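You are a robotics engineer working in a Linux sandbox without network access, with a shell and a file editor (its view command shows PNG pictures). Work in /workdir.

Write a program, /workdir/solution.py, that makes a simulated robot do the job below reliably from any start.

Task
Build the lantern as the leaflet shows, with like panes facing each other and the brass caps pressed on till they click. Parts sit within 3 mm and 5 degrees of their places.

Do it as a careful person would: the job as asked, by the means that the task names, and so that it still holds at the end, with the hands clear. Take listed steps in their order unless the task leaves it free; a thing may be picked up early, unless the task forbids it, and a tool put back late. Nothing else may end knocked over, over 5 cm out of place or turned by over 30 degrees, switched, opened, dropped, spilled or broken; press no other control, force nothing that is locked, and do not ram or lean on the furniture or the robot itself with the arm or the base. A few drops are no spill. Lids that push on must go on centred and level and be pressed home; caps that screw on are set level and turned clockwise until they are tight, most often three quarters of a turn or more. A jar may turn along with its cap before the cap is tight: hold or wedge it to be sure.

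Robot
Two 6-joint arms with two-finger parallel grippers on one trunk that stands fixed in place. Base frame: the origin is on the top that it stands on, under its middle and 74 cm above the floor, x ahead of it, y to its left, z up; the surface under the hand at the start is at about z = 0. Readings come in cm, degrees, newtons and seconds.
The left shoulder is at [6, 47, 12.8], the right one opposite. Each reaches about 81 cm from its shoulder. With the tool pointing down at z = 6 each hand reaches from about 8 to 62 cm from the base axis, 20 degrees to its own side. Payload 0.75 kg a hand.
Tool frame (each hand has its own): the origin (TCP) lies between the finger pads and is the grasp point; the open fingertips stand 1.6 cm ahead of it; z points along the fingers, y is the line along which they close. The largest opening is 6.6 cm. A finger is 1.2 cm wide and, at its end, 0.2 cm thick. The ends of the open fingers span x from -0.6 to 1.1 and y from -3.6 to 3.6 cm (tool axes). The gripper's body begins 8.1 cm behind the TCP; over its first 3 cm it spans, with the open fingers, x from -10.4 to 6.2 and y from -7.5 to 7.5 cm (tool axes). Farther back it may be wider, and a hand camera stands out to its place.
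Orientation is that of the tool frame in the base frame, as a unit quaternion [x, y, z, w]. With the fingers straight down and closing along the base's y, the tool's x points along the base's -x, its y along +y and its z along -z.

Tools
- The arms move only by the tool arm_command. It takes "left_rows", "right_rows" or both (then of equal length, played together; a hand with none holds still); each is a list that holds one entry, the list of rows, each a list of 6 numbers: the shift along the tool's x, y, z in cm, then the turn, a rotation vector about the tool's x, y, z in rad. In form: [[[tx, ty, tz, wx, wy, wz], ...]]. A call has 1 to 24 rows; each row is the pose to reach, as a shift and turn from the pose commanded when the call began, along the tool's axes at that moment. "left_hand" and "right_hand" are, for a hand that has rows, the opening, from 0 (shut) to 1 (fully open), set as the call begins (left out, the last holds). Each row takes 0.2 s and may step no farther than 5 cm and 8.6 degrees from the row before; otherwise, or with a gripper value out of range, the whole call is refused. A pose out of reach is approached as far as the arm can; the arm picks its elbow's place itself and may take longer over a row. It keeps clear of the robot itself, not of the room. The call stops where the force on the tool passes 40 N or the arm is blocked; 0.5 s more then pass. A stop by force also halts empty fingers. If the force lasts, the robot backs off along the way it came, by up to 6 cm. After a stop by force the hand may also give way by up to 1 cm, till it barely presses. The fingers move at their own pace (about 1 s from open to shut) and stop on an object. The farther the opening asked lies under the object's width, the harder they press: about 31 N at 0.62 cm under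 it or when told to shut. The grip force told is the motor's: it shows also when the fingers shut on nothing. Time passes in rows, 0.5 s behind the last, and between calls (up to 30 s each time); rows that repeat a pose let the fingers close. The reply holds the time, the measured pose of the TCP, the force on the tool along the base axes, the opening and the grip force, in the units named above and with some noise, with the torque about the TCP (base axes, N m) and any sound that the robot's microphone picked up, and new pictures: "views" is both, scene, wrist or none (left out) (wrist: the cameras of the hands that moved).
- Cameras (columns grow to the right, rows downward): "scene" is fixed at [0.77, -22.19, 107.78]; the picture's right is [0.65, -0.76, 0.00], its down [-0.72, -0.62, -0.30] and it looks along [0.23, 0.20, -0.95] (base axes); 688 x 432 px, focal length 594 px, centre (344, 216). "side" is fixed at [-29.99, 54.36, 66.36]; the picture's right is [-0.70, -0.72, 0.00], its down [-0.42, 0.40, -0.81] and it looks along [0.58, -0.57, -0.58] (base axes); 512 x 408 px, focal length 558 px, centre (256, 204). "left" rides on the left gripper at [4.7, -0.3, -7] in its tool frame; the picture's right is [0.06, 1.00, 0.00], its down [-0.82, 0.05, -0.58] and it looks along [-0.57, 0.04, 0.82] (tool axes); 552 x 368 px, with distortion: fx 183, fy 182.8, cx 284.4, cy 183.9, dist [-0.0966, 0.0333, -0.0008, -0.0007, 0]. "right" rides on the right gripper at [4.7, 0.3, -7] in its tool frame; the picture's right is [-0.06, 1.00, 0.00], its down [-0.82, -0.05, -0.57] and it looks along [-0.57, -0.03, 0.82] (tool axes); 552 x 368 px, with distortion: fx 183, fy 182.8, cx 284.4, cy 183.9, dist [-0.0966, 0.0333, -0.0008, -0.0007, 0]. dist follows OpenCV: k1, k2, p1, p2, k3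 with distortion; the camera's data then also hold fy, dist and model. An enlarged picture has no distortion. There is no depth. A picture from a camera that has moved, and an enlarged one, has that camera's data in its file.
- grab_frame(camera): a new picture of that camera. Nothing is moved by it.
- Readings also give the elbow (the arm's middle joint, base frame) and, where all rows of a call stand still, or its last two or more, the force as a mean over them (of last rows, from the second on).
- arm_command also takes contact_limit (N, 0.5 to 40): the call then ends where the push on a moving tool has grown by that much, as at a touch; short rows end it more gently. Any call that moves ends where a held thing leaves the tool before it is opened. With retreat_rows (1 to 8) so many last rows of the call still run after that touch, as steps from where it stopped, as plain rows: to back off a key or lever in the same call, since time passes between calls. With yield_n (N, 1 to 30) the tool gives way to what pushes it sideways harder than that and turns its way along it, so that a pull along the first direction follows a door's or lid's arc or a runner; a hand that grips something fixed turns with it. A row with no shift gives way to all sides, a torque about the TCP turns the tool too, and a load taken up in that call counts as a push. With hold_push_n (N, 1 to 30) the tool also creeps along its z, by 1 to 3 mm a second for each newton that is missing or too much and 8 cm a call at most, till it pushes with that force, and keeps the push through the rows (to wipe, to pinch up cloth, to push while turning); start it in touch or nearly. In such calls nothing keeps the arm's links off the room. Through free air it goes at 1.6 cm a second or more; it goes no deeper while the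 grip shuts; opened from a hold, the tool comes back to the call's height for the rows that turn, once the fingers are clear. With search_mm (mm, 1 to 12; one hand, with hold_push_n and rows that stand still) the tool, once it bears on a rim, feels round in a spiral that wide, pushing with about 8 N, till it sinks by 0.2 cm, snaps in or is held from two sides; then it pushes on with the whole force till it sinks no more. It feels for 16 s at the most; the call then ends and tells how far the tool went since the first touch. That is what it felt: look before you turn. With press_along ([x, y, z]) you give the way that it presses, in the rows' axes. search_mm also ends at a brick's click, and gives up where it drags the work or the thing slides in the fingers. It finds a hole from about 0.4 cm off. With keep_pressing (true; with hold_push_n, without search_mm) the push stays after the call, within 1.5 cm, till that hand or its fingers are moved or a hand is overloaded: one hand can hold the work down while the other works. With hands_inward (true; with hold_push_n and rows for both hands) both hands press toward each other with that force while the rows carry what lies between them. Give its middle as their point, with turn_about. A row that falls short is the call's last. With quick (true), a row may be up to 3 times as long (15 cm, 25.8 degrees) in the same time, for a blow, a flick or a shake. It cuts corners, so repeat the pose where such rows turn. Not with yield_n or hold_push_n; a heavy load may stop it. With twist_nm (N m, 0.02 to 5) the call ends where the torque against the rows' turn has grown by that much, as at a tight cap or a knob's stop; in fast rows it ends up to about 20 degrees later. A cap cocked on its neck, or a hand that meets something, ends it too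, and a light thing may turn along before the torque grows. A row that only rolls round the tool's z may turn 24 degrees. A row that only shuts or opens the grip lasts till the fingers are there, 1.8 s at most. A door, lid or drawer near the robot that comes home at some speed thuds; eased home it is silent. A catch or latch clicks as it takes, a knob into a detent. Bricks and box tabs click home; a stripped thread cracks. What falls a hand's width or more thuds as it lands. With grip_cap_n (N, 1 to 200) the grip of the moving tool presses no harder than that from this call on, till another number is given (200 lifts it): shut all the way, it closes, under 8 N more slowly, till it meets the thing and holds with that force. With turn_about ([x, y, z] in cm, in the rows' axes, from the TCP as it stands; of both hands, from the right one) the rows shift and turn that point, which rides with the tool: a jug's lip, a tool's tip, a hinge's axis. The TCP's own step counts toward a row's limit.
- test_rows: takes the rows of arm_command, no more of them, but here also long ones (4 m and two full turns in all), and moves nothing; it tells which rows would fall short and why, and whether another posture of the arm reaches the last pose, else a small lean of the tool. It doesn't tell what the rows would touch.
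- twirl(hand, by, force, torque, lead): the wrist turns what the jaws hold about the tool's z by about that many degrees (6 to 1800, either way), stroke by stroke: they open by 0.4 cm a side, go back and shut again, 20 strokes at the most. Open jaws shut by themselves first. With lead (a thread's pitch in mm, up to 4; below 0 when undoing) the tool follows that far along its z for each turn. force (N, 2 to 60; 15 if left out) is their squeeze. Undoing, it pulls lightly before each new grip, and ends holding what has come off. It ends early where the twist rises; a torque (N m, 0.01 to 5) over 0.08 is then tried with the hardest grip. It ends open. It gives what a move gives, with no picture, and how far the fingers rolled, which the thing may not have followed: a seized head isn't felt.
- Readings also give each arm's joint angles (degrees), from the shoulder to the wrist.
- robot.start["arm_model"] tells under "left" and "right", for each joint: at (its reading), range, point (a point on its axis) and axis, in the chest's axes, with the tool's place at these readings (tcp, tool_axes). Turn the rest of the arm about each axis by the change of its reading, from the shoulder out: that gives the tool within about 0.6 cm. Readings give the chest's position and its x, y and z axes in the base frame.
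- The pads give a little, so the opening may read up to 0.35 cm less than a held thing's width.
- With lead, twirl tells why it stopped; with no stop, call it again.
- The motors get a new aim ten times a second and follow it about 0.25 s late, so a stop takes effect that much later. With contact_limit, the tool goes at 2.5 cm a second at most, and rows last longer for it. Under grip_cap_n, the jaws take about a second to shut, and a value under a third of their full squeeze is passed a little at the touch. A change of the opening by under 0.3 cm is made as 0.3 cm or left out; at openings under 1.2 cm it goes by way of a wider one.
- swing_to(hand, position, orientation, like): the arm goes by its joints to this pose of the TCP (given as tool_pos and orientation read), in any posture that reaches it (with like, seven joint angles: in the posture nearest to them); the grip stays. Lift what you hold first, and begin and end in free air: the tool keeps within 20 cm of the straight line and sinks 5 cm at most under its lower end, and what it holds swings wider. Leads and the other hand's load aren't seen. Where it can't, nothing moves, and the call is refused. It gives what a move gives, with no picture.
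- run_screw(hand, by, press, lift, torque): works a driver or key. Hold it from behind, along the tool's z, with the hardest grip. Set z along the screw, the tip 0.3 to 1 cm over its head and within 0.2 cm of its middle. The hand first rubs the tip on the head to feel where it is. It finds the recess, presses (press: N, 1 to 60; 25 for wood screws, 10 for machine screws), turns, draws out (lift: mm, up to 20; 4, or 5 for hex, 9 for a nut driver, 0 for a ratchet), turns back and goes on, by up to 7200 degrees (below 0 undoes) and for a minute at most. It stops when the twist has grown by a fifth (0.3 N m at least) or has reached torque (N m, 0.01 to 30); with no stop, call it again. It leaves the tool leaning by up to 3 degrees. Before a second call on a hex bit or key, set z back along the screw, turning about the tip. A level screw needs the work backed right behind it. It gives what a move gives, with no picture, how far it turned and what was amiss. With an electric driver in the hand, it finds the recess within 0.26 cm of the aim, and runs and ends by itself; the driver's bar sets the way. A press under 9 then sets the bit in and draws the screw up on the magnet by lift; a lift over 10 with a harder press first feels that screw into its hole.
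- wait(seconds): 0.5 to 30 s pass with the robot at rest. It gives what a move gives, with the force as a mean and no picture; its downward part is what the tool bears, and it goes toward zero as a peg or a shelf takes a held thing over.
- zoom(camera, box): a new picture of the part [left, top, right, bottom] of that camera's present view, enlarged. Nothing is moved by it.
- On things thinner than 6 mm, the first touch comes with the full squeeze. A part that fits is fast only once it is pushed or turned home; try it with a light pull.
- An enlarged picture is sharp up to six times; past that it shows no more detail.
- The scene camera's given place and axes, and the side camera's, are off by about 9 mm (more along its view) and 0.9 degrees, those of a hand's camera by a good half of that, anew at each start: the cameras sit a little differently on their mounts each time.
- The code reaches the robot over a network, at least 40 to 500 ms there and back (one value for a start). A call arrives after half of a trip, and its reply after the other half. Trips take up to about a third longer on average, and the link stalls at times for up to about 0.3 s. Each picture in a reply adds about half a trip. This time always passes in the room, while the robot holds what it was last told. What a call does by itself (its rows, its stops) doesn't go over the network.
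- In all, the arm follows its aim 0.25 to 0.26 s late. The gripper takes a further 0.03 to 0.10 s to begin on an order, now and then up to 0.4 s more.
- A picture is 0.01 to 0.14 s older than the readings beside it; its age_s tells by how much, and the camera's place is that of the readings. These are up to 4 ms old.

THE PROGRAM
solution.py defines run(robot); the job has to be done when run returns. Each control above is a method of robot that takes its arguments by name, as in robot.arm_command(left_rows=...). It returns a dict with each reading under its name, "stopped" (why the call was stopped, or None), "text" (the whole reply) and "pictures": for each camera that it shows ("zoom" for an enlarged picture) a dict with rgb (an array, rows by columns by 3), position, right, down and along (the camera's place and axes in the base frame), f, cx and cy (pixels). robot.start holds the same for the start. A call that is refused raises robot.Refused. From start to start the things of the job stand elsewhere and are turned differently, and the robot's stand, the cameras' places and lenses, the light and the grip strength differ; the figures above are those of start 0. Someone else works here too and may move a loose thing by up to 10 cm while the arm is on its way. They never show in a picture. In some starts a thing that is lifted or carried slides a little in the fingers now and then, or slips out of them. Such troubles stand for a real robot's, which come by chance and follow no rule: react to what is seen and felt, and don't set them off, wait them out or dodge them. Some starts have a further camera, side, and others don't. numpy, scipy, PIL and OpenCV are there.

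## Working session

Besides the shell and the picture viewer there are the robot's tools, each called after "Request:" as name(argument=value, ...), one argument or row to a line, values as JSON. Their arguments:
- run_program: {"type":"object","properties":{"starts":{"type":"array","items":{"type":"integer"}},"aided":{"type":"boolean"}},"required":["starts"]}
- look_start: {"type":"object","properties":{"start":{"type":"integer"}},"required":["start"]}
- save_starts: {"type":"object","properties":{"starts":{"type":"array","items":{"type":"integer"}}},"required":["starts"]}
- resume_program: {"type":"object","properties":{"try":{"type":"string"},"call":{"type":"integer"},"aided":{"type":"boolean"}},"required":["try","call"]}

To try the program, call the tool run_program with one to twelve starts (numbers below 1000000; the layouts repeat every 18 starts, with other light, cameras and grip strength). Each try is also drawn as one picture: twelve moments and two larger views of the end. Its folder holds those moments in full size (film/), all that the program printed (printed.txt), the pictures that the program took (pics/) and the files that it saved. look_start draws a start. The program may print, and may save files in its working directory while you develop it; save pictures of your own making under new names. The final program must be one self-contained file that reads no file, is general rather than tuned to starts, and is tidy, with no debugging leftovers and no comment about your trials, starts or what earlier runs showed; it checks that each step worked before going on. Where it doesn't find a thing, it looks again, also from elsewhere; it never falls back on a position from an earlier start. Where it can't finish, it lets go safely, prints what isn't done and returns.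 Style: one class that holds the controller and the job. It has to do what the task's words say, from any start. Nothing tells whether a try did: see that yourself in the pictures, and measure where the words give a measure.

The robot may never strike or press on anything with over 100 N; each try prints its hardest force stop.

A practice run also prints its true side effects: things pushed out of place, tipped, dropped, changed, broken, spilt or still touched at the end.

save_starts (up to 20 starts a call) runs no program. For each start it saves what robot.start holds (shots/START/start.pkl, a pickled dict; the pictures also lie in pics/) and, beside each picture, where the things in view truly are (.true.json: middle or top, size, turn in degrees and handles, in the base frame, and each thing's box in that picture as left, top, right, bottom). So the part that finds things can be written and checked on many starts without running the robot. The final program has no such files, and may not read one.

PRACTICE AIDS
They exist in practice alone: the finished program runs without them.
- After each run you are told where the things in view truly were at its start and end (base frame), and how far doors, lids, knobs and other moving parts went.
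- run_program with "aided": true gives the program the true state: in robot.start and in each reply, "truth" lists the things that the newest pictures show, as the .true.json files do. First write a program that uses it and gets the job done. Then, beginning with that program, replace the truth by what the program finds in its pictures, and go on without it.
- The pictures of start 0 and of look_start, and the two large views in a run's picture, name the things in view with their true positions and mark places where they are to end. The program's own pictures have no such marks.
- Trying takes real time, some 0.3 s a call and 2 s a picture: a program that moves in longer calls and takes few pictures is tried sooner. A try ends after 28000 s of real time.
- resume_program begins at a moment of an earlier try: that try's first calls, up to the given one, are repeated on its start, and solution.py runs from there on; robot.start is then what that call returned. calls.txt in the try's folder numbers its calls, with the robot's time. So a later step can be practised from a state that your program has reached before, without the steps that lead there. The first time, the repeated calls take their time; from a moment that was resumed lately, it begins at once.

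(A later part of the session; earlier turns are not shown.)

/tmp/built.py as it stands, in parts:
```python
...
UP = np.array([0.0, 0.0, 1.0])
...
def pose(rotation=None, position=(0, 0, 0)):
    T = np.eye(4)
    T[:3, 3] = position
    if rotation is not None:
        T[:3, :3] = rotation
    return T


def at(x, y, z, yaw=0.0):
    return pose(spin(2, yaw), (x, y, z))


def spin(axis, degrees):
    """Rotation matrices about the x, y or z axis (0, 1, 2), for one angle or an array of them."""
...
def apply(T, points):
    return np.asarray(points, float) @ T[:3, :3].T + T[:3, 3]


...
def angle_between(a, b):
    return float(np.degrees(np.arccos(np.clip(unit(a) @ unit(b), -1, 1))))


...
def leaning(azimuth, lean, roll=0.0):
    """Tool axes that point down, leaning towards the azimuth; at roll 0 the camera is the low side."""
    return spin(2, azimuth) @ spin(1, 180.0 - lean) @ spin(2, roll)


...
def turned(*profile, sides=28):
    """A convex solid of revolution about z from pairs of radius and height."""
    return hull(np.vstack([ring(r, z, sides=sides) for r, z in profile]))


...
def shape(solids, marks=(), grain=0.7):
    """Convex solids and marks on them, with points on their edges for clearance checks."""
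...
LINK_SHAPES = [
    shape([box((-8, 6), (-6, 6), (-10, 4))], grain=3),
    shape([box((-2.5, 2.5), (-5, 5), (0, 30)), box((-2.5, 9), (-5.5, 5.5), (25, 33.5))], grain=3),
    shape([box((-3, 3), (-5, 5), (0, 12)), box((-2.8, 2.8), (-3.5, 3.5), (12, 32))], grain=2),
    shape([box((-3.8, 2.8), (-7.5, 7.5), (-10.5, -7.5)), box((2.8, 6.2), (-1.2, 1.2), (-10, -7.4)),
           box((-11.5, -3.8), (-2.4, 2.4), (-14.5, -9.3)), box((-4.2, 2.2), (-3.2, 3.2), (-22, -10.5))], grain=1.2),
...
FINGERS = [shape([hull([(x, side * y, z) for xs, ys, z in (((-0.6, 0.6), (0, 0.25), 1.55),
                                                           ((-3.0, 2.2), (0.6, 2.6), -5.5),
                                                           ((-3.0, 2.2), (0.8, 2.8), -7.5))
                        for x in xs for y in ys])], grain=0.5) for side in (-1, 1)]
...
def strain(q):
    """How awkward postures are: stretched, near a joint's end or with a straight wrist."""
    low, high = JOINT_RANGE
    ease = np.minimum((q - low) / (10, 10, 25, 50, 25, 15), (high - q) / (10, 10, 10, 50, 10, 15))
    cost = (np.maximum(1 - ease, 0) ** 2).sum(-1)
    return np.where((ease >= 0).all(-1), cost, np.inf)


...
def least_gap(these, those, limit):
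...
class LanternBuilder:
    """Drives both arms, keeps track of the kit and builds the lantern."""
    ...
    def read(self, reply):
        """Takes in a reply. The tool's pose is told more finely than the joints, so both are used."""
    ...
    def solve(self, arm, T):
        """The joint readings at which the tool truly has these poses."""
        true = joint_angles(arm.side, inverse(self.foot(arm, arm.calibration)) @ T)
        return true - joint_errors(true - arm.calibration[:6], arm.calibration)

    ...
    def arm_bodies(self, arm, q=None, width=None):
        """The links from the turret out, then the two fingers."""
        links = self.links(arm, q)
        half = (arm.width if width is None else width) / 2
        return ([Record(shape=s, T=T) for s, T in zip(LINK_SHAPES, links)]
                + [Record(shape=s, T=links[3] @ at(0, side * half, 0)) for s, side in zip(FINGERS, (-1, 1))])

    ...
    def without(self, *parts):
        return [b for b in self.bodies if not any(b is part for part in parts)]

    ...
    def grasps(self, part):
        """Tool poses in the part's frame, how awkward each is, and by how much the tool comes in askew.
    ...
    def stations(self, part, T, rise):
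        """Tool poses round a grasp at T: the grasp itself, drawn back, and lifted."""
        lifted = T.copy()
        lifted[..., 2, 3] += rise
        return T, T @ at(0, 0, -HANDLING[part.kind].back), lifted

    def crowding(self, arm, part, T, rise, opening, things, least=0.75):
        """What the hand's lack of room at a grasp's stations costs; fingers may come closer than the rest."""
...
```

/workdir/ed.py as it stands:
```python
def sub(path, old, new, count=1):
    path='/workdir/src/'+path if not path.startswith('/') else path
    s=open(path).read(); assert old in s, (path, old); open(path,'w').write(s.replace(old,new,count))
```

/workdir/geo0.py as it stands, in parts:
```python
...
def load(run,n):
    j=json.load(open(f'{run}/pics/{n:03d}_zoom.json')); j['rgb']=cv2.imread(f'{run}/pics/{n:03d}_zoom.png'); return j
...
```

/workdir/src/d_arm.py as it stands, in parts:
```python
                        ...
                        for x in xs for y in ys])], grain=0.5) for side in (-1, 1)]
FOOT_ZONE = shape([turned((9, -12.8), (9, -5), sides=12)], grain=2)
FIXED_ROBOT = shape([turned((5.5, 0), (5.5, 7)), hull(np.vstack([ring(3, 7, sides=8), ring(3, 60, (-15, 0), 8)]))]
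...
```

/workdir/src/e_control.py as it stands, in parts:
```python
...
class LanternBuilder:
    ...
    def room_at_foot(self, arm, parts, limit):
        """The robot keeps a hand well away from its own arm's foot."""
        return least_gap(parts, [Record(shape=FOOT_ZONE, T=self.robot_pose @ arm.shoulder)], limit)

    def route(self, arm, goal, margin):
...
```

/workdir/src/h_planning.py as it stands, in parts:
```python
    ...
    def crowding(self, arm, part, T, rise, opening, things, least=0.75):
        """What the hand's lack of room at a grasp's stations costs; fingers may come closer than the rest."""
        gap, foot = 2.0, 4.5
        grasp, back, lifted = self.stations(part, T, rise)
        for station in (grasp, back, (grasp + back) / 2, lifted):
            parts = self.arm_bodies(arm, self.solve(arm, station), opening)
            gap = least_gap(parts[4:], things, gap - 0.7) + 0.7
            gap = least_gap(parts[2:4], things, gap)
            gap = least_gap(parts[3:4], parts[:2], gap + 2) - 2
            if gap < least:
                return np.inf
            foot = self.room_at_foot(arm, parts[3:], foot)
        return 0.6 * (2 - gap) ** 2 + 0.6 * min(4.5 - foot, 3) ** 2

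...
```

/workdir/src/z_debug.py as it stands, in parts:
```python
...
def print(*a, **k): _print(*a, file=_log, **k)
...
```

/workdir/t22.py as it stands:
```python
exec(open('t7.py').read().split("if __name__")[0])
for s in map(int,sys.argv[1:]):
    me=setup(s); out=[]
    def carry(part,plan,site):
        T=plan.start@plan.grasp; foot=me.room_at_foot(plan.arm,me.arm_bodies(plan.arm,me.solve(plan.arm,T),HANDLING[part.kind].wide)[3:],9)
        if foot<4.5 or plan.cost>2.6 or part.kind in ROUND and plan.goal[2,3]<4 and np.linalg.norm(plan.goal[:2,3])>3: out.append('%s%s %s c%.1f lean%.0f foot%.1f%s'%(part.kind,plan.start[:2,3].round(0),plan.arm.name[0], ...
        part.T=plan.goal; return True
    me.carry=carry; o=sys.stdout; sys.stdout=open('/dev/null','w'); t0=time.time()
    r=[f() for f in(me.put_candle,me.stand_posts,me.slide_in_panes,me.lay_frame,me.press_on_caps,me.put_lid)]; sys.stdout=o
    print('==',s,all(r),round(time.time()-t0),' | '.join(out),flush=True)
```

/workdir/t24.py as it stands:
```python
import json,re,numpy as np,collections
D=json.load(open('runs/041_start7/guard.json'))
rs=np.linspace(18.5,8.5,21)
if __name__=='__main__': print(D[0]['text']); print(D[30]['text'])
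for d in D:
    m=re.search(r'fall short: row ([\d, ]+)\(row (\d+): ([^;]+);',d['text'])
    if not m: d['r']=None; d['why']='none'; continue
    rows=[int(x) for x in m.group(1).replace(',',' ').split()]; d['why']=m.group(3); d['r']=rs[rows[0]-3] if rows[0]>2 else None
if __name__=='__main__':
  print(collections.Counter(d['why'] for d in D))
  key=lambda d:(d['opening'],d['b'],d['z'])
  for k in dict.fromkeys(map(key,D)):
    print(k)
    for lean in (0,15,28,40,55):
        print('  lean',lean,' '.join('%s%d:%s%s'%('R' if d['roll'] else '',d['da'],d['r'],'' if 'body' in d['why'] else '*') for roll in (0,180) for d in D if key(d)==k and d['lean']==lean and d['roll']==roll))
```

```bash
cd /workdir; cat src/i_handling.py; cat src/j_job.py
```

```text
    # ------------------------------------------------------------ taking and putting

    def around(self, T, kind, margin):
        """The corners of a box round a part at T."""
        points = apply(T, SHAPES[kind].points)
        return np.array(list(itertools.product(*zip(points.min(0) - margin, points.max(0) + margin))))

    def without_spin(self, part, before):
        """A round part's turn about its own axis can't be seen; it keeps the one that it had."""
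        if part.kind in ROUND:
            turn = Rotation.align_vectors([part.T[:3, 2]], [before[:3, 2]])[0].as_matrix()
            part.T = pose(turn @ before[:3, :3], part.T[:3, 3])

    def inspect(self, arm, part):
        """Measures a part that lies ahead of the hand. Tells whether it is there."""
        before = part.T
        views = [self.look(arm.name, self.around(part.T, part.kind, 3.0))]
        shift, turn = ((0.3, 0.3, 0.05), 2) if part.kind in ROUND else ((0.15, 0.15, 0.03), (0.5, 0.5, 2))
        self.measure(views, [(part, spread(shift, turn))])
        self.without_spin(part, before)
        print("   inspect %s %.2f %.2f" % (part.kind, part.match, self.tint_share(part, views)))  #D
        if part.match + 0.3 * self.tint_share(part, views) < 0.45:
            part.T, part.lost = before, True
        return not part.lost

    def take(self, part, plan):
        """Grasps the part. Tells whether the hand has it."""
        arm, handling = plan.arm, HANDLING[part.kind]
        back, askew = at(0, 0, -handling.back), abs(plan.skew[1, 2])
        if not self.travel(arm, self.solve(arm, part.T @ plan.grasp @ plan.skew @ back), opening=handling.wide):
            return False
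        if not self.inspect(arm, part):
            return False
        T = part.T @ plan.grasp @ plan.skew
        self.settle(arm, T @ at(0, 0, 1.5 - handling.back), within=0.25, rounds=2)
        if self.settle(arm, T, within=0.12, rounds=3) < 0.5:
            self.set_fingers(arm, 0)
            print("   shut", arm.width)  #D
            if -0.5 < arm.width - handling.width < 0.3 + 2.5 * askew:
                arm.held, arm.grip = part, plan.skew @ inverse(self.tool(arm)) @ part.T
                arm.grip[1, 3] -= apply(arm.grip, apply(plan.grasp, (0, 0, handling.ahead)))[1]
                return True
            self.set_fingers(arm, handling.wide)
        self.glide(arm, self.tool(arm) @ back)
        part.lost = True
        return False

    def lift(self, arm, part, height):
        """Lifts the held part clear. If it slips out, the hand draws back."""
        if arm.held is part:
            self.glide(arm, shifted(self.tool(arm), height * UP), 0.5, touching=True)
        if arm.held is not part:
            self.set_fingers(arm, HANDLING[part.kind].wide)
            self.glide(arm, self.tool(arm) @ at(0, 0, -HANDLING[part.kind].back))
        return arm.held is part

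    def target_of(self, part, site):
        """The pose at the site that is nearest to the way in which the part is turned now."""
        T = site.where()
        if part.kind in ROUND:
            return pose(Rotation.align_vectors([T[:3, 2]], [part.T[:3, 2]])[0].as_matrix() @ part.T[:3, :3], T[:3, 3])
        return max(self.turns(part, T), key=lambda option: np.trace(option[:3, :3].T @ part.T[:3, :3]))

    def contact_points(self, part, goal, sink):
        """The part's lowest points as it is now, and where they will first touch."""
        points = part.shape.points
        points = points[points[:, 2] < points[:, 2].min() + 0.5]
        points = points[::max(1, len(points) // 24)]
        return np.vstack([apply(part.T, points), apply(goal, points) + (sink + 0.1) * UP])

    def sight(self, arm, site, slack):
        """Measures the held part, which may have slid, together with what it goes into."""
        part = arm.held
        points = self.contact_points(part, self.target_of(part, site), site.sink)
        frame = np.vstack([points + d for d in np.vstack([np.eye(3), -np.eye(3)]) * 2.5] + [self.tool(arm)[:3, 3]])
        views = self.pictures_of(np.vstack([points, apply(part.T, part.shape.points[::8])]), frame, without=part)
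        tool = self.tool(arm)
        best = Record(match=0.25, T=tool @ arm.grip)
        for slack in (slack, 0.6, 1.5) if views else ():
            part.T = before = tool @ arm.grip
            doubt = about(spread((slack, 0.1, slack), (1.0, 10 * slack, 1.0), tool[:3, :3]), (before - tool)[:3, 3])
            self.measure(views, [(part, doubt)] + site.doubts)
            self.without_spin(part, before)
            if part.match > best.match + 0.05:
                best = Record(match=part.match, T=part.T)
            if part.match > 0.5:
                break
        part.T, arm.grip = best.T, inverse(tool) @ best.T

    def height_over(self, part, site):
        return part.T[2, 3] - site.where()[2, 3]

    def put(self, arm, goal, site):
        """Brings the held part over its site, measures, and lowers it in. Tells whether it went in."""
        part, aside = arm.held, (0, 0)

        def tool_at(height):
            return shifted(self.target_of(part, site) @ inverse(arm.grip), (*aside, height))

        hover = self.solve(arm, shifted(goal @ inverse(arm.grip), site.rise * UP))
        if not any(arm.held is part and self.travel(arm, hover) for _ in range(2)) or arm.held is not part:
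            return False
        self.watch(arm, self.contact_points(part, goal, site.sink),
                   [self.solve(arm, T) for T in self.stations(part, tool_at(0), site.rise)])
        if arm.held is part:
            self.sight(arm, site, 0.3)
        for attempt, aside in enumerate([(0, 0), (0, 0)] + corner_places(0.1)):
            tip = apply(arm.grip, (0, 0, part.shape.points[:, 2].min()))
            if arm.held is part and attempt == 0:
                self.settle(arm, tool_at(site.rise - 0.4), tip, 0.15, 2)
            if arm.held is part:
                self.settle(arm, tool_at(site.sink + 0.7), tip, 0.12, 2)
            if arm.held is part:
                self.sight(arm, site, 0.1 if attempt == 0 else 0.2)
                if self.settle(arm, tool_at(site.sink + 0.35), tip, 0.07, 4) > 0.45:
                    break
            if arm.held is part and self.lower(arm, site, tool_at):
                return True
            if arm.held is part:
                self.glide(arm, shifted(self.tool(arm), (site.sink + 0.9 - self.height_over(part, site)) * UP), touching=True)
        return False

    def lower(self, arm, site, tool_at):
        """Lowers the held part from just above its site, as long as it meets nothing. Tells whether it is down."""
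        part, depth = arm.held, min(site.sink + 0.15, 1.0)
        self.glide(arm, tool_at(site.sink - depth), 0.25, touching=True)
        print("   entered", offset(part.T, self.target_of(part, site))[:3] - site.sink * UP, arm.force)  #D
        if self.height_over(part, site) > site.sink - 0.5 * depth:
            return False
        for height in np.arange(-0.2, site.sink - depth, 3.3)[::-1]:
            if arm.held is part and self.height_over(part, site) < height + 4.3:
                self.glide(arm, tool_at(height), 0.7, touching=True)
        if arm.held is part and site.snaps:
            self.press(arm, apply(arm.grip, (0, 0, 0)), 0.3, 15)
            if self.snapped:
                return True
        if arm.held is part:
            self.sight(arm, site, 0.2)
        print("   down", offset(part.T, self.target_of(part, site))[:3], arm.force)  #D
        return arm.held is part and self.height_over(part, site) < min(site.sink - 0.6 * depth, 1.0)

    def let_go(self, arm):
        """Opens the fingers and draws them back from the part."""
        handling, arm.held = HANDLING[arm.held.kind], None
        self.follow(arm, [arm.q], touching=True)
        self.set_fingers(arm, handling.loose)
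        self.glide(arm, self.tool(arm) @ at(0, 0, -handling.back), 0.8)

    def put_back(self, arm):
        """Puts the held part down where it was taken from, or else where the hand has room for that."""
        part = arm.held
        for T in part.haunts[:1] + [turn for T in self.stopovers(part) for turn in self.turns(part, T)]:
            tool, things = T @ inverse(arm.grip), self.without(part)
            if strain(self.solve(arm, tool)) < np.inf and self.crowding(arm, part, tool, 3, arm.width, things, 0.4) < np.inf:
                part.haunts = [T]
                self.put(arm, T, self.site(part, T.copy, sink=RACK_DEPTH))
                break
        if arm.held:
            self.let_go(arm)

    def sits(self, part, site):
        """Looks at a part that has been let go. Tells whether it sits where it belongs."""
        goal = part.T = self.target_of(part, site)
        points = apply(goal, part.shape.points[::4])
        points = points[~hidden(goal[:3, 3] + 99 * UP, points, [self.base])]
        views = self.pictures_of(points, self.around(goal, part.kind, 2.5), without=part)
        self.measure(views, [(part, spread((0.1, 0.1, 0.3), (0.7, 0.7, 2)))] + site.doubts)
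        self.without_spin(part, goal)
        print("   sits", part.kind, "%.2f" % part.match, deg6(offset(part.T, self.target_of(part, site))))  #D
        part.lost = part.match < 0.4
        return not part.lost and self.is_at(part, site)

    def is_at(self, part, site):
        miss = offset(part.T, self.target_of(part, site))
        return np.linalg.norm(miss[:3]) < 0.28 and np.degrees(np.linalg.norm(miss[3:])) < 5

    def carry(self, part, plan, site):
        """One try at taking a part to a site. If it won't go in, it is put back."""
        arm = plan.arm
        part.misses.append((arm, plan.grasp))
        part.T, part.haunts, self.snapped = plan.start, [plan.start], False
        if not self.take(part, plan):
            return False
        seated = self.is_fast(arm) or self.lift(arm, part, plan.lift) and self.put(arm, plan.goal, site)
        if arm.held is part and not seated:
            self.put_back(arm)
        elif np.linalg.norm((part.T - plan.goal)[:2, 3]) < 2:
            part.haunts.insert(0, self.target_of(part, site))
        if arm.held is part:
            self.let_go(arm)
        if not (site.snaps and self.snapped):
            part.lost = not (seated and self.sits(part, site))
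        if site.snaps and not self.snapped and not part.lost:
            self.press_dome(part, site)
        if site.snaps and self.snapped:
            part.T, part.lost = self.target_of(part, site), False
        return self.snapped if site.snaps else not part.lost

    def stroke(self, arm, way):
        """Draws the fingertips along tool poses that lie just above a face, and lightly presses them on it."""
        handling = HANDLING["face"]
        tip, back = (0, 0, handling.ahead), at(0, 0, -handling.back)
        if self.travel(arm, self.solve(arm, way[0] @ back), 2.0, handling.wide):
            self.settle(arm, way[0], tip)
            goals = [shifted(T, -1.1 * UP) for T in way]
            if all(self.glide(arm, T, 0.3, touching=True) for T in goals[::2] + goals[-1:]):
                lag = (apply(way[-1], tip) - apply(self.tool(arm), tip)) * (1, 1, 0)
                print("   stroke", lag, apply(self.tool(arm), tip), arm.force)  #D
                self.glide(arm, shifted(goals[-1], lag), 0.3, touching=True)
            self.glide(arm, shifted(self.tool(arm), 1.5 * UP), 0.5, touching=True)
            self.glide(arm, self.tool(arm) @ back, touching=True)

    # ------------------------------------------------------------ snapping caps on

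    def press(self, arm, point, give, most):
        """Pushes straight down with this point of the tool, ever harder, till a snap is heard or it gives way."""
        levers = lever_arms(arm.side, arm.q, point) / 100
        rest, start = self.aims_for(arm, arm.q, np.sign(levers)), apply(self.tool(arm), point)[2]
        for force in range(6, most + 1, 3):
            print("   press", force, apply(self.tool(arm), point), arm.force)  #D
            if self.snapped or start - apply(self.tool(arm), point)[2] > give or np.linalg.norm(arm.force) > 28:
                break
            if not self.send(arm, rest + np.outer(force - np.array([2, 1, 0]), levers / STIFFNESS)):
                break
        self.follow(arm, [arm.q], touching=True)

    def press_dome(self, cap, site):
        """Where the grip slides before the cap snaps, the fingertips press on its dome."""
        plan = self.plan(Record(kind="dome", T=cap.T, misses=cap.misses), [cap.T], 0)
        if plan is None:
            return
        arm, handling = plan.arm, HANDLING["dome"]
        cap.misses.append((arm, plan.grasp))
        over, tip, back = self.target_of(cap, site) @ plan.grasp, (0, 0, handling.ahead), at(0, 0, -handling.back)
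        if self.travel(arm, self.solve(arm, over @ back), 2.0, handling.wide):
            self.settle(arm, over, tip, 0.08)
            self.glide(arm, shifted(over, -0.7 * UP), 0.2, touching=True)
            self.press(arm, tip, 0.8, 21)
            self.glide(arm, shifted(self.tool(arm), 1.0 * UP), 0.5, touching=True)
            self.glide(arm, self.tool(arm) @ back, touching=True)

    def is_fast(self, arm):
        """A snap may go unheard, so a cap on the frame is first tried with a light pull, which the frame would follow."""
        cap, frame, start = arm.held, self.frame.T, self.tool(arm)
        if cap.kind != "cap" or cap.T[2, 3] < BASE_HEIGHT + POST_HEIGHT:
            return False
        if not self.snapped:
            self.glide(arm, shifted(start, 0.9 * UP), 0.25, touching=True)
        if not self.snapped and arm.held is cap:
            self.frame.T = shifted(frame, 0.4 * UP)
            self.sight(arm, self.site(cap, cap.T.copy, [(self.frame, spread((0.06, 0.06, 0.4), (1.5, 1.5, 0.5)))]), 0.3)
            print("   pull", (self.tool(arm) - start)[2, 3], (inverse(self.frame.T) @ cap.T)[2, 3] - FRAME_HEIGHT, (self.frame.T - frame)[2, 3], self.frame.match)  #D
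            self.snapped = (inverse(self.frame.T) @ cap.T)[2, 3] < FRAME_HEIGHT + 0.55
            self.frame.T = frame
        if self.snapped:
            self.glide(arm, shifted(start, -0.2 * UP), 0.25, touching=True)
        return self.snapped

    # ------------------------------------------------------------ getting a part to its site

    def site(self, part, where, doubts=(), sink=None, over=0.0, snaps=False):
        """A place for a part: its pose, what that depends on, and how high the part comes in."""
        sink = HANDLING[part.kind].sink if sink is None else sink
        return Record(where=where, doubts=list(doubts), sink=sink, rise=sink + over + 1.2, snaps=snaps)

    def plan_to(self, part, site, start=None):
        starts = [part.T if start is None else start]
        if part.kind == "pane" and starts[0][2, 2] < 0.7:
            starts.append(starts[0] @ flip(180))
        plans = [self.plan(part, self.turns(part, site.where()), site.rise, T) for T in starts]
        return min(filter(None, plans), key=lambda plan: plan.cost, default=None)

    def stopovers(self, part):
        """Free places where the part can be put down to be taken afresh, the handiest first."""
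        if part.kind == "post":
            poses = [T @ at(0, 0, 0, yaw) for T in POST_RACK for yaw in SQUARE]
        elif part.kind in ROUND:
            places = sorted(itertools.product(range(-22, 6, 2), range(-36, 37, 2)),
                            key=lambda p: np.hypot(p[0] + 6, abs(p[1]) - 20) + 0.1 * abs(p[1] - part.T[1, 3]))
            poses = [at(x, y, floor_under(np.array([[x, y, 2.0]]), self.bodies)[0]) for x, y in places]
        else:
            poses = PANE_RACK if part.kind == "pane" else [FRAME_REST]
        others, found = [b for b in self.without(part) if b.kind not in ("table", "board")], []
        for T in poses:
            body = Record(shape=part.shape, T=T)
            if part.kind in ROUND:
                floor = floor_under(apply(T, ring(part.shape.radius + 1.5, 3, sides=12)), self.bodies)
                if np.ptp(floor) > 0.05 or any(np.linalg.norm((T - F)[:3, 3]) < 7 for F in found + [part.T]):
                    continue
            if least_gap([body], others, 3.0) >= (3.0 if part.kind in ROUND else 0.5):
                found.append(T)
            if len(found) == (6 if part.kind in ROUND else 16):
                break
        return found

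    def rearrange(self, part, site, limit=np.inf):
        """Puts a part down from where it is easier to take to its site. Tells whether it tried."""
        stops = [self.site(part, T.copy, sink=RACK_DEPTH) for T in self.stopovers(part)]
        options = []
        for stop in stops:
            second = self.plan_to(part, site, stop.where())
            first = second and second.cost < limit and self.plan_to(part, stop)
            if first:
                options.append((first.cost + second.cost, first, stop))
        if not options and part.kind in ("cap", "candle") and part.T[2, 2] < 0.7:
            for stop, heading in itertools.product(stops[:3], (0, 45, -45)):
                lying = stop.where() @ at(0, 0, HANDLING[part.kind].width / 2, heading) @ pose(spin(1, -90))
                stop = self.site(part, lying.copy, sink=RACK_DEPTH)
                first = self.plan_to(part, stop)
                if first:
                    options.append((first.cost + abs(heading) / 90, first, stop))
        if options:
            _, plan, stop = min(options, key=lambda option: option[0])
            print("REARRANGE", part.kind, part.T[:3, 3], stop.where()[:3, 3], stop.where()[:3, 2], plan.arm.name, round(plan.cost, 2), plan.grasp[:3, 2].round(2))  #D
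            if self.carry(part, plan, stop):
                part.misses = []
        return bool(options)

    def slides(self, pane):
        """Ways in which a fallen pane could be slid till it juts out over an edge, the shortest first."""
        floors = [b for b in self.bodies if b.kind in FLOORS]
        others = self.without(pane, *floors)
        pads = np.array(list(itertools.product((-3.25, 3.25), (0,), (1.1, 5.2, 9.3))))
        room, ways = min(least_gap([pane], others, 0.8), 0.8) - 0.4, []
        for heading in spin(2, np.arange(0, 360, 30))[:, :, 0]:
            way = [pane.T]
            while len(way) < 16:
                T = let_down(pane.shape, shifted(way[-1], heading), floors)
                rise = (apply(T, pane.shape.centre) - apply(way[-1], pane.shape.centre))[2]
                if abs(rise) > 0.4 or least_gap([Record(shape=pane.shape, T=T)], others, 0.8) < room:
                    break
                way = way + [T]
                if len(way) > 2 and (apply(T, pads)[:, 2] - floor_under(apply(T, pads), floors)).max() > 1.5:
                    ways.append(way)
        return sorted(ways, key=len)

    def drag(self, pane):
        """Slides a fallen pane under the fingertips to where a finger gets under it. Tells whether it tried."""
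        face = pose(spin(0, -90 * np.sign(pane.T[2, 1])), pane.shape.centre)
        slots, options = [self.site(pane, T.copy, sink=RACK_DEPTH) for T in self.stopovers(pane)], []
        for way in self.slides(pane)[:60] if slots else ():
            plan = self.plan(Record(kind="face", T=pane.T @ face, misses=[]), [way[-1] @ face], 0)
            short = plan and self.plan_to(pane, slots[0], way[-2])
            second = short and self.plan_to(pane, slots[0], way[-1])
            if second:
                options.append((plan.cost + second.cost + len(way) / 10, plan, way))
            if len(options) == 4:
                break
        if options:
            _, plan, way = min(options, key=lambda option: option[0])
            print("DRAG", apply(pane.T, pane.shape.centre), apply(way[-1], pane.shape.centre), plan.arm.name, [round(o[0], 2) for o in options])  #D
            self.stroke(plan.arm, [T @ face @ plan.grasp for T in way])
            pane.lost, pane.haunts = True, [way[-1]]
        return bool(options)

    def fit(self, part, site):
        """Takes a part to its site, by way of another place if no single grasp will do."""
        for _ in range(8):
            if part.lost and not self.search(part, part.haunts):
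                return False
            if self.is_at(part, site) and not site.snaps:
                break
            plan = self.plan_to(part, site)
            print("FIT", part.kind, part.T[:3, 3], plan and (plan.arm.name, round(plan.cost, 2), plan.grasp[:3, 2].round(2), plan.grasp[:3, 0].round(2)))  #D
            if (plan is None or plan.cost > 4) and self.rearrange(part, site, plan.cost - 1.5 if plan else np.inf):
                continue
            if plan and self.carry(part, plan, site):
                break
            if not plan and not (part.kind == "pane" and self.drag(part)):
                part.lost, part.haunts = True, [part.T]
        else:
            return False
        part.placed, part.lost = True, False
        return True

    # ------------------------------------------------------------ the sites in the lantern

    def base_doubt(self):
        return [(self.base, spread((0.08, 0.08, 0.01), (0.03, 0.03, 0.5)))]

    def post_doubts(self, corners):
        return [(self.posts[corner], spread((0.04, 0.04, 0.02), (0.3, 0.3, 1.5))) for corner in corners]

    def frame_doubt(self):
        return [(self.frame, spread((0.06, 0.06, 0.03), (0.2, 0.2, 0.5)))]

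    def socket_site(self, post, corner):
        """A post's place, with its grooves facing its neighbours."""
        T = at(*POST_PITCH * np.array(corner), BASE_HEIGHT, 90 + 90 * CORNERS.index(corner))
        return self.site(post, lambda: self.base.T @ T, self.base_doubt(), over=0.8)

    def groove_site(self, pane, corners):
        posts = [self.posts[corner] for corner in corners]

        def where():
            ends = [apply(a.T, (0, 0, POST_HEIGHT)) + 0.8 * max(a.T[:3, 0], -a.T[:3, 1], key=(b.T - a.T)[:3, 3].dot)
                    for a, b in (posts, posts[::-1])]
            x, y, _ = ends[1] - ends[0]
            return at(*np.mean(ends, 0)[:2], self.base.T[2, 3] + BASE_HEIGHT, np.degrees(np.arctan2(y, x)))

        return self.site(pane, where, self.base_doubt() + self.post_doubts(corners), over=PIN_HEIGHT - 0.5)

    def pin_site(self, cap, corner):
        return self.site(cap, lambda: at(*apply(self.posts[corner].T, (0, 0, POST_HEIGHT + FRAME_HEIGHT))),
                         self.base_doubt() + self.frame_doubt() + self.post_doubts([corner]), snaps=True)

    # ------------------------------------------------------------ the leaflet's steps

    def get_ready(self):
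        """Finds the kit, calibrates both arms on it and finds the loose parts."""
        self.find_board()
        for arm in self.arms:
            self.take_aim(arm, arm.q + (0, -4, 0, 0, 0, 0))
        for arm in self.arms:
            self.travel(arm, HOME, 5.0, FULL_OPENING)
        views = []
        for arm in self.arms:
            views += self.calibrate(arm)
            if len(arm.sightings) < 5:
                return False
            if arm is self.arms[0]:
                self.robot_pose[:] = self.robot_pose @ at(*arm.calibration[8:10], 0)
                arm.calibration[8:10] = 0
        views = [view for view in views if view.match > 0.5] + next(self.overviews())
        panes = sorted(self.all_of("pane"), key=lambda pane: self.tint_share(pane, views, "teal")
                       - self.tint_share(pane, views, "orange"))
        for pane, tint in zip(panes, ("orange", "orange", "teal", "teal")):
            pane.tint = tint
        for part in (self.lid, self.candle, *self.caps):
            self.search(part, views=views)
        return True

    def make_room(self):
        """Moves caps and lid away that could hardly be taken once the lantern stands."""
        for part in (self.lid, *self.caps):
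            if part.lost or np.linalg.norm((part.T - self.base.T)[:2, 3]) > 19:
                continue
            top = self.base.T @ at(0, 0, BASE_HEIGHT + POST_HEIGHT + FRAME_HEIGHT)
            site, now = self.site(part, top.copy), self.bodies
            self.bodies = [b for b in now if b.kind not in ("post", "pane", "frame")] + [new_part("lantern", self.base.T)]
            plan = self.plan_to(part, site)
            self.bodies = now
            print("ROOM", part.kind, part.T[:3, 3], plan and round(plan.cost, 2))  #D
            if plan is None or plan.cost > 2.5:
                self.rearrange(part, site)

    def put_candle(self):
        recess = at(0, 0, BASE_HEIGHT - RECESS_DEPTH)
        return self.fit(self.candle, self.site(self.candle, lambda: self.base.T @ recess, self.base_doubt()))

    def stand_posts(self):
        posts = self.all_of("post")
        for corner in ((1, -1), (-1, -1), (1, 1), (-1, 1)):
            self.make_room()
            plans = [(post, self.plan_to(post, self.socket_site(post, corner))) for post in posts if not post.placed]
            for post, _ in sorted(plans, key=lambda pair: pair[1].cost if pair[1] else 99 - pair[0].T[1, 3]):
                if self.fit(post, self.socket_site(post, corner)):
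                    self.posts[corner] = post
                    break
            else:
                return False
        return True

    def slide_in_panes(self):
        """Goes round the lantern with the two colours in turn. A pane that can't be had waits for the others."""
        sides = (((-1, 1), (1, 1)), ((1, -1), (1, 1)), ((-1, -1), (1, -1)), ((-1, -1), (-1, 1)))
        panes = sorted(self.all_of("pane"), key=lambda pane: -pane.T[1, 3])
        first, second = [[pane for pane in panes if (pane.tint == panes[0].tint) == like] for like in (True, False)]
        waiting = list(zip((first[0], second[0], first[1], second[1]), sides))
        for _ in range(2):
            waiting = [(pane, side) for pane, side in waiting if not self.fit(pane, self.groove_site(pane, side))]
        return not waiting

    def lay_frame(self):
        def where():
            middle = np.mean([apply(post.T, (0, 0, POST_HEIGHT + 1.5)) for post in self.posts.values()], 0)
            return pose(self.base.T[:3, :3], (*middle[:2], self.base.T[2, 3] + BASE_HEIGHT + POST_HEIGHT))

        return self.fit(self.frame, self.site(self.frame, where, self.base_doubt() + self.post_doubts(CORNERS)))

    def press_on_caps(self):
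        costs = {}
        for (k, cap), corner in itertools.product(enumerate(self.caps), CORNERS):
            plan = not cap.lost and self.plan_to(cap, self.pin_site(cap, corner))
            costs[k, corner] = min(plan.cost, 6) if plan else 6
        corners = min(itertools.permutations(CORNERS), key=lambda order: sum(costs[pair] for pair in enumerate(order)))
        return all([self.fit(self.caps[k], self.pin_site(self.caps[k], corner))
                    for k, corner in sorted(enumerate(corners), key=costs.get)])

    def put_lid(self):
        hole = at(0, 0, FRAME_HEIGHT - PLUG_HEIGHT)
        return self.fit(self.lid, self.site(self.lid, lambda: self.frame.T @ hole,
                                            self.base_doubt() + self.frame_doubt(), over=1.5))

    def build(self):
        steps = [("find the kit", self.get_ready), ("set the candle in the base", self.put_candle),
                 ("stand the posts", self.stand_posts), ("slide in the panes", self.slide_in_panes),
                 ("lay the top frame on", self.lay_frame), ("press the caps on", self.press_on_caps),
                 ("put the lid on", self.put_lid)]
        try:
            while steps and steps[0][1]():
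                steps.pop(0)
        except self.robot.Refused as refusal:
            print("The robot refused a call:", refusal)
        for arm in self.arms:
            if arm.held:
                self.put_back(arm)
            self.travel(arm, HOME)
        print("Not done: " + ", ".join(name for name, _ in steps) + "." if steps else "The lantern is built.")
```

```bash
cd /workdir; cat mock.py; cat > t25.py <<'E'
exec(open('mock.py').read())
import t24
D=[d for d in t24.D if 'body' in d['why'] and d['r']]
print(len(D))
from scipy.optimize import minimize
def T_of(d,r): 
    R=leaning(d['b']+180+d['da'],d['lean'],d['roll']); return pose(R,np.r_[0,0,d['z']]+r*spin(2,d['b'])[:,0])
def cyl(p,R,z0,z1):
    a=np.hypot(p[:,0],p[:,1])-R; b=np.maximum(p[:,2]-z1,z0-p[:,2])
    return np.hypot(np.maximum(a,0),np.maximum(b,0))+np.minimum(np.maximum(a,b),0)
H=[apply(T_of(d,d['r']+.25),LINK_SHAPES[3].points) for d in D]
F=[np.vstack([apply(T_of(d,d['r']+.25)@at(0,s*d['opening']/2,0),f.points) for f,s in zip(FINGERS,(-1,1))]) for d in D]
def gaps(R,z1,a,b): return np.array([min(cyl(h,R,0,z1).min()-a,cyl(f,R,0,z1).min()-b) for h,f in zip(H,F)])
g=gaps(9,7.8,0,0); print('now',g.mean(),g.std())
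res=[]
for R in (5,7,9,11):
  for z1 in (3,5,7.8,10,13,16,20):
    gh=np.array([cyl(h,R,0,z1).min() for h in H]); gf=np.array([cyl(f,R,0,z1).min() for f in F])
    for bonus in (-3,-2,-1,0,1,2,3,5,9):
        g=np.minimum(gh,gf+bonus); res.append((g.std(),R,z1,bonus,g.mean(),g.min(),g.max()))
for r in sorted(res)[:15]: print(np.round(r,2))
E
python3 t25.py
```

```text
# kinematic stand-in for the robot, for planner tests
import pickle,json,glob,time,sys,os
src=''.join(open(f).read() for f in sorted(glob.glob('/workdir/src/[a-y]_*.py')))
exec(compile(src,'built','exec')); open('/tmp/built.py','w').write(src)
np.set_printoptions(precision=2,suppress=True,linewidth=200)
def truths(s):
    th={}
    for f in sorted(glob.glob(f'/workdir/shots/{s}/pics/*.true.json')):
        for t in json.load(open(f))['things']: th[(t['name'],tuple(t['centre']))]=t
    return list(th.values())
def overlay(view,bodies,sc=1,step=4,col=(0,255,0),im=None):
    if im is None: im=cv2.resize(view.rgb[:,:,::-1],None,fx=sc,fy=sc,interpolation=cv2.INTER_CUBIC)
    for b in bodies:
        p,d=visible_edges(view,b,bodies,step)
        for u in project(view,apply(b.T,p))*sc: im[int(u[1]),int(u[0])]=col
    return im
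def tile(ims,cols):
    h=max(i.shape[0] for i in ims); w=max(i.shape[1] for i in ims)
    out=np.zeros((h*((len(ims)+cols-1)//cols),w*cols,3),np.uint8)
    for k,i in enumerate(ims): out[k//cols*h:k//cols*h+i.shape[0],k%cols*w:k%cols*w+i.shape[1]]=i
    return out
def deg6(o): return np.r_[o[:3],np.degrees(o[3:])]
def fatten(v):
    v.image=cv2.GaussianBlur(np.sqrt(v.rgb.astype(np.float32)+4),(0,0),0.7); v.maps={}; return v
def builder(s):
    return LanternBuilder(Record(start=pickle.load(open(f'/workdir/shots/{s%18}/start.pkl','rb'))))
def loose(s):
    th=truths(s%18); b=np.array([t for t in th if t['name']=='lantern base'][0]['centre'])*[1,1,0]
    L=[Record(kind=t['name'].split()[-1],c=np.array(t['centre'])-b,tilt=t['tilt'],yaw=t['yaw']) for t in th if t['name'] in('battery candle','brass cap','lantern lid')]
    if s%18==15: L.append(Record(kind='cap',c=np.array([44.4,-32.7,1.0])-b,tilt=0,yaw=0))
    return L
140
now 1.6298720825496789 0.6871326497079246
[ 0.56 11.    7.8   2.    1.56 -0.03  2.9 ]
[ 0.6  11.    7.8   3.    2.13  0.97  3.66]
[ 0.6  11.   10.    0.   -0.49 -2.03  0.83]
[ 0.61 11.   10.    1.    0.14 -1.03  1.66]
[0.64 9.   7.8  1.   2.37 0.97 3.84]
[ 0.66 11.    5.    5.    4.46  2.97  6.52]
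[0.68 9.   5.   3.   4.67 2.97 6.38]
[ 0.69  9.    7.8   0.    1.63 -0.03  3.12]
[ 0.69  9.   10.   -1.    0.45 -1.03  2.15]
[ 0.69 11.    7.8   1.    0.74 -1.03  2.31]
[ 0.7  11.   13.   -1.   -1.62 -3.6   0.15]
[0.7  7.   5.   2.   5.54 3.97 7.24]
[ 0.7  11.   10.   -1.   -1.34 -3.03  0.31]
[0.71 7.   7.8  0.   3.39 1.63 4.84]
[ 0.72  7.    7.8  -1.    2.62  0.97  4.31]
```

```bash
cd /workdir; cat >> t25.py <<'E'
def boxd(p,hx,hy,z1,cx=0):
    q=np.c_[abs(p[:,0]-cx)-hx,abs(p[:,1])-hy,p[:,2]-z1]
    return np.linalg.norm(np.maximum(q,0),axis=1)+np.minimum(q.max(1),0)
from scipy.optimize import least_squares
Ts=np.array([T_of(d,d['r']+.25) for d in D]); op=np.array([d['opening'] for d in D])
def f1(x):
    return np.array([min(boxd(h,*x[:3]).min()-x[3],boxd(f,*x[:3]).min()-x[4]) for h,f in zip(H,F)])
for x0 in ([7,7,7,3,2],[5,5,10,3,2],[8,8,5,4,3]):
    r=least_squares(f1,x0); print('box',r.x.round(2),r.fun.std())
# spheres along the tool
def f2(x):
    c=np.einsum('nij,kj->nki',Ts[:,:3,:3],np.array([[x[2],x[3],x[4]],[x[2],-x[3],x[4]]]))+Ts[:,None,:3,3]
    return np.array([cyl(p,x[0],-9,x[1]).min() for p in c])-x[5]
def f3(x):
    c=np.einsum('nij,kj->nki',Ts[:,:3,:3],np.array([[x[2],x[3],x[4]],[x[2],-x[3],x[4]]]))+Ts[:,None,:3,3]
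    return np.array([boxd(p,x[0],x[6],x[1]).min() for p in c])-x[5]
for x0 in ([9,8,0,2,-4,4],[5,12,0,4,-8,4],[9,5,2,2,-6,4]):
    r=least_squares(f2,x0); print('sph',r.x.round(2),r.fun.std())
    r=least_squares(f3,x0+[x0[0]]); print('sphbox',r.x.round(2),r.fun.std())
E
python3 t25.py | tail -9
```

```text
box [6.86 6.94 6.49 3.8  2.36] 0.6413036936024696
box [4.48 4.   7.29 4.45 5.6 ] 0.5821836297693015
box [4.48 4.   7.29 4.45 5.6 ] 0.5821836298157268
sph [-194.7   -35.19    0.39    2.26   -4.16  212.81] 0.5471450466726951
sphbox [ 2.33  4.81  0.15  2.56 -3.79 11.19  2.12] 0.46561210514812806
sph [-197.06  -35.67    0.39    2.26   -4.16  215.22] 0.5471450467505761
sphbox [ 2.33  4.81  0.15  2.56 -3.79 11.19  2.12] 0.46561210524182306
sph [-195.15  -35.28    0.39    2.26   -4.16  213.26] 0.5471450464601545
sphbox [ 2.33  4.81  0.15  2.56 -3.79 11.19  2.12] 0.4656121052207663
```

```bash
cd /workdir; cat > t26.py <<'E'
exec(open('mock.py').read())
me=LanternBuilder.__new__(LanternBuilder); vars(me).update(pickle.load(open('runs/040_start223/st/0470.pkl','rb')))
cap=min(me.caps,key=lambda c:np.linalg.norm(c.T[:2,3]-(-17.33,-27.39))); things=me.without(cap)
G,awk,_=me.grasps(cap); rows=[]
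arm=me.arms[1]
Z=Record(shape=shape([turned((11, -12.8), (11, -5), sides=16)], grain=2),T=me.robot_pose@arm.shoulder)
foot=(me.robot_pose@arm.shoulder)[:3,3]; b=np.degrees(np.arctan2(*(cap.T[:3,3]-foot)[1::-1])); print(b,np.linalg.norm((cap.T[:3,3]-foot)[:2]))
for g,a in zip(G,awk):
    T=cap.T@g; st=max(strain(me.solve(arm,S)) for S in me.stations(cap,T,2.4))
    if st==np.inf or np.isnan(st): continue
    parts=me.arm_bodies(arm,me.solve(arm,T),3.8); gh=least_gap(parts[3:4],[Z],9); gf=least_gap(parts[4:],[Z],9)
    lean=angle_between(T[:3,2],-UP); az=np.degrees(np.arctan2(T[1,2],T[0,2]))
    rows.append((min(gh,gf+2),round(lean),round((az-b)%360-180),T[:3,0].round(2),round(float(st),2),round(gh,1),round(gf,1),round(me.crowding(arm,cap,T,2.4,3.8,things),2),round(a,2),me.solve(arm,T).round(0)))
rows.sort(key=lambda r:-r[0])
for r in rows[:40]: print('%.2f'%r[0],*r[1:])
print(len(rows))
E
python3 t26.py; grep -n "FIT cap\|would meet\|shut" runs/040_start223/log.txt | tail -40
```

```text
66.43589818928783 12.80214953750709
3.06 60 3 [-0.18 -0.46  0.87] 0.0 6.1 1.1 inf 1.78 [ 67.  23. 130.  -1.  88.   0.]
3.01 53 3 [-0.21 -0.56  0.8 ] 0.0 4.9 1.0 inf 1.39 [ 67.  17. 133.  -1.  83.   0.]
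2.88 46 3 [-0.24 -0.65  0.72] 0.0 3.7 0.9 inf 1.04 [ 67.  11. 137.  -1.  79.   0.]
2.87 38 3 [-0.28 -0.73  0.62] 0.0 3.4 0.9 inf 0.71 [ 67.   5. 141.  -1.  73.  -0.]
2.86 28 3 [-0.31 -0.82  0.47] 0.0 2.9 1.0 3.22 0.39 [ 67.  -4. 146.  -1.  67.  -1.]
2.67 60 -12 [-0.29 -0.4   0.87] 0.0 5.8 0.7 inf 1.78 [ 59.  22. 131.   4.  88.   3.]
2.65 53 -12 [-0.35 -0.49  0.8 ] 0.0 4.6 0.6 inf 1.39 [ 59.  17. 134.   4.  83.   4.]
2.62 28 -12 [-0.51 -0.72  0.47] 0.0 2.6 0.6 3.46 0.39 [ 60.  -4. 146.   4.  67.   5.]
2.60 46 -12 [-0.4  -0.56  0.72] 0.0 3.6 0.6 inf 1.04 [ 59.  11. 137.   4.  78.   4.]
2.54 60 18 [-0.05 -0.49  0.87] 0.0 5.8 0.5 inf 1.78 [ 76.  22. 131.  -6.  87.  -2.]
2.53 28 18 [-0.09 -0.88  0.47] 0.0 2.5 0.5 4.58 0.39 [ 73.  -4. 146.  -5.  66.  -6.]
2.52 53 18 [-0.06 -0.59  0.8 ] 0.0 4.6 0.5 inf 1.39 [ 76.  17. 134.  -6.  82.  -3.]
2.51 38 -12 [-0.46 -0.64  0.62] 0.0 3.3 0.5 inf 0.71 [ 59.   5. 141.   4.  73.   4.]
2.51 38 18 [-0.08 -0.78  0.62] 0.0 3.2 0.5 inf 0.71 [ 74.   4. 141.  -6.  73.  -5.]
2.51 46 18 [-0.07 -0.69  0.72] 0.0 3.6 0.5 inf 1.04 [ 75.  11. 138.  -6.  78.  -4.]
2.22 60 -27 [-0.39 -0.31  0.87] 0.0 5.1 0.2 inf 1.78 [ 50.  22. 132.  10.  86.   6.]
2.20 28 -27 [ 0.68  0.56 -0.47] 0.86 2.4 0.2 inf 0.39 [  54.   -5.  147.    8.   66. -169.]
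2.20 53 -27 [-0.46 -0.38  0.8 ] 0.0 4.0 0.2 inf 1.39 [ 50.  16. 135.   9.  82.   7.]
2.19 38 -27 [-0.61 -0.5   0.62] 0.0 2.8 0.2 inf 0.71 [ 52.   4. 142.   9.  72.   9.]
2.19 46 -27 [-0.54 -0.44  0.72] 0.0 3.3 0.2 inf 1.04 [ 51.  11. 138.   9.  77.   8.]
2.18 15 3 [-0.34 -0.9   0.26] 0.0 2.2 1.1 2.98 0.11 [ 66. -16. 153.  -0.  58.  -1.]
2.17 15 -11 [-0.56 -0.78  0.26] 0.0 2.2 0.7 2.91 0.11 [ 62. -16. 153.   3.  58.   7.]
2.17 28 -27 [-0.68 -0.56  0.47] 0.0 2.2 0.2 inf 0.39 [ 54.  -5. 147.   8.  66.  11.]
2.13 15 18 [-0.09 -0.96  0.26] 0.0 2.1 0.5 3.46 0.11 [ 70. -16. 153.  -4.  58. -10.]
2.12 60 33 [ 0.08 -0.49  0.87] 0.0 4.9 0.1 inf 1.78 [ 85.  21. 133. -12.  85.  -5.]
2.09 53 33 [ 0.1  -0.59  0.8 ] 0.0 4.1 0.1 inf 1.39 [ 84.  16. 136. -11.  81.  -6.]
2.08 38 33 [ 0.13 -0.77  0.62] 0.0 2.7 0.1 inf 0.71 [ 82.   3. 143. -10.  72.  -9.]
2.08 46 33 [ 0.11 -0.68  0.72] 0.0 3.2 0.1 inf 1.04 [ 83.  10. 139. -11.  77.  -7.]
1.90 28 33 [ 0.15 -0.87  0.47] 0.0 1.9 0.1 inf 0.39 [ 80.  -5. 148.  -9.  65. -12.]
1.88 60 -42 [-0.45 -0.2   0.87] 0.0 3.9 -0.1 inf 1.78 [ 41.  21. 134.  15.  85.   8.]
1.87 15 -26 [-0.75 -0.61  0.26] 0.0 1.9 0.1 inf 0.11 [ 57. -16. 154.   6.  58.  16.]
1.86 53 -42 [-0.55 -0.24  0.8 ] 0.0 3.4 -0.1 inf 1.39 [ 42.  15. 137.  14.  80.  10.]
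1.85 38 -42 [ 0.72  0.32 -0.62] 0.62 2.1 -0.1 inf 0.71 [  44.    3.  144.   13.   71. -167.]
1.85 46 -42 [ 0.63  0.28 -0.72] 0.86 2.1 -0.1 inf 1.04 [  43.    9.  140.   14.   76. -169.]
1.85 46 -42 [-0.63 -0.28  0.72] 0.0 2.8 -0.1 inf 1.04 [ 43.   9. 140.  14.  76.  11.]
1.85 28 33 [-0.15  0.87 -0.47] 0.74 1.9 0.0 inf 0.39 [ 80.  -5. 148.  -9.  65. 168.]
1.81 60 48 [ 0.21 -0.45  0.87] 0.0 3.2 -0.2 inf 1.78 [ 94.  20. 136. -17.  83.  -7.]
1.79 53 48 [ 0.25 -0.54  0.8 ] 0.0 2.7 -0.2 inf 1.39 [ 93.  14. 139. -17.  79.  -9.]
1.79 46 48 [ 0.29 -0.63  0.72] 0.0 2.0 -0.2 inf 1.04 [ 92.   8. 142. -16.  75. -10.]
1.79 38 -42 [-0.72 -0.32  0.62] 0.0 1.8 -0.1 inf 0.71 [ 44.   3. 144.  13.  71.  13.]
159
92:   shut 3.81
117:   shut 2.11
142:   shut 2.13
167:   shut 2.13
192:   shut 2.13
216:   shut 0.51
248:   shut 0.51
272:   shut 0.51
300:   shut 0.51
324:   shut 3.7
342:FIT cap [-18.83 -22.27   0.17] ('right', np.float64(1.14), array([-0.08, -0.25, -0.97]), array([-0.29, -0.92,  0.26]))
348:   shut 1.67
365:FIT cap [ 10.61 -12.93   1.47] ('right', np.float64(1.18), array([ 0.,  0., -1.]), array([-0.06, -1.  , -0.  ]))
371:   shut 1.67
400:FIT cap [-10.92 -25.58   1.56] ('right', np.float64(1.15), array([-0.  , -0.26, -0.97]), array([-0.02, -0.97,  0.26]))
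406:   shut 1.67
424:FIT cap [-17.33 -27.39   0.14] ('right', np.float64(1.53), array([-0.03, -0.26, -0.97]), array([-0.1 , -0.96,  0.26]))
429:  !! t=1001 None ["right hand out of reach, approached as far as the arm can: row 4 (row 4: the arm would meet the robot's body; short by 0.4 cm and 0.0 degrees)"]
438:FIT cap [-17.29 -27.44   0.11] ('right', np.float64(1.53), array([-0.16, -0.21, -0.97]), array([-0.58, -0.77,  0.26]))
443:  !! t=1018 None ["right hand out of reach, approached as far as the arm can: row 1 (row 1: the arm would meet the robot's body; short by 0.4 cm and 0.0 degrees)"]
452:FIT cap [-17.33 -27.43   0.14] ('right', np.float64(2.33), array([-0.17, -0.19, -0.97]), array([-0.64, -0.72,  0.26]))
456:  !! t=1037 None ["right hand out of reach, approached as far as the arm can: row 3 (row 3: the arm would meet the robot's body; short by 0.3 cm and 0.0 degrees)"]
458:  !! t=1039 None ["right hand out of reach, approached as far as the arm can: row 1 (row 1: the arm would meet the robot's body; short by 0.5 cm and 0.0 degrees)"]
467:FIT cap [-17.34 -27.44   0.14] ('right', np.float64(2.34), array([-0.02, -0.26, -0.97]), array([-0.09, -0.96,  0.26]))
472:  !! t=1060 None ["right hand out of reach, approached as far as the arm can: row 4 (row 4: the arm would meet the robot's body; short by 0.3 cm and 0.0 degrees)"]
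481:FIT cap [-17.29 -27.45   0.09] ('right', np.float64(3.13), array([-0.17, -0.2 , -0.97]), array([-0.62, -0.74,  0.26]))
486:  !! t=1077 None ["right hand out of reach, approached as far as the arm can: row 1 (row 1: the arm would meet the robot's body; short by 0.5 cm and 0.0 degrees)"]
495:FIT cap [-17.34 -27.46   0.14] ('right', np.float64(3.93), array([-0.18, -0.19, -0.97]), array([-0.67, -0.7 ,  0.26]))
499:  !! t=1096 None ["right hand out of reach, approached as far as the arm can: row 3 (row 3: the arm would meet the robot's body; short by 0.4 cm and 0.0 degrees)"]
501:  !! t=1098 None ["right hand out of reach, approached as far as the arm can: row 1 (row 1: the arm would meet the robot's body; short by 0.5 cm and 0.0 degrees)"]
510:FIT cap [-17.35 -27.46   0.13] ('right', np.float64(3.13), array([-0.03, -0.26, -0.97]), array([-0.12, -0.96,  0.26]))
516:   shut 1.67
541:   shut 2.05
```

```bash
cd /workdir; cat > /tmp/e.py <<'E'
from ed import sub
sub('d_arm.py','FOOT_ZONE = shape([turned((9, -12.8), (9, -5), sides=12)], grain=2)','FOOT_ZONE = shape([turned((11, -12.8), (11, -5), sides=16)], grain=2)')
sub('e_control.py','''        """The robot keeps a hand well away from its own arm's foot."""
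        return least_gap(parts, [Record(shape=FOOT_ZONE, T=self.robot_pose @ arm.shoulder)], limit)
''','''        """The robot keeps a hand's body, the first of the parts, away from its arm's foot; the rest may come closer."""
        zone = [Record(shape=FOOT_ZONE, T=self.robot_pose @ arm.shoulder)]
        return least_gap(parts[:1], zone, least_gap(parts[1:], zone, limit - 2) + 2)
''')
sub('h_planning.py','gap, foot = 2.0, 4.5','gap, foot = 2.0, 4.0')
sub('h_planning.py','0.6 * min(4.5 - foot, 3) ** 2','0.6 * min(4.0 - foot, 3) ** 2')
E
PYTHONPATH=. python3 /tmp/e.py; (python3 t22.py 7 13 12 > /tmp/a.txt 2>&1 &) ; python3 t22.py 4 15 8; sleep 5; cat /tmp/a.txt
```

```text
== 4 True 127 cap[11. -0.] r c0.9 lean0 foot9.0 (stop) | cap[ -2. -37.] r c0.9 lean0 foot3.7 | cap[-16. -24.] r c2.6 lean15 foot2.5
== 15 True 76 cap[-11. -35.] r c1.5 lean15 foot3.4
== 8 True 109 lid[-16. -25.] r c0.4 lean29 foot4.2
== 7 True 78 cap[-11. -26.] r c1.3 lean15 foot4.2 | cap[-19. -22.] r c1.8 lean28 foot4.3 | cap[-17. -27.] r c3.9 lean15 foot2.0
== 13 True 152 cap[-21. -24.] r c6.0 lean44 foot1.7 (stop)
```

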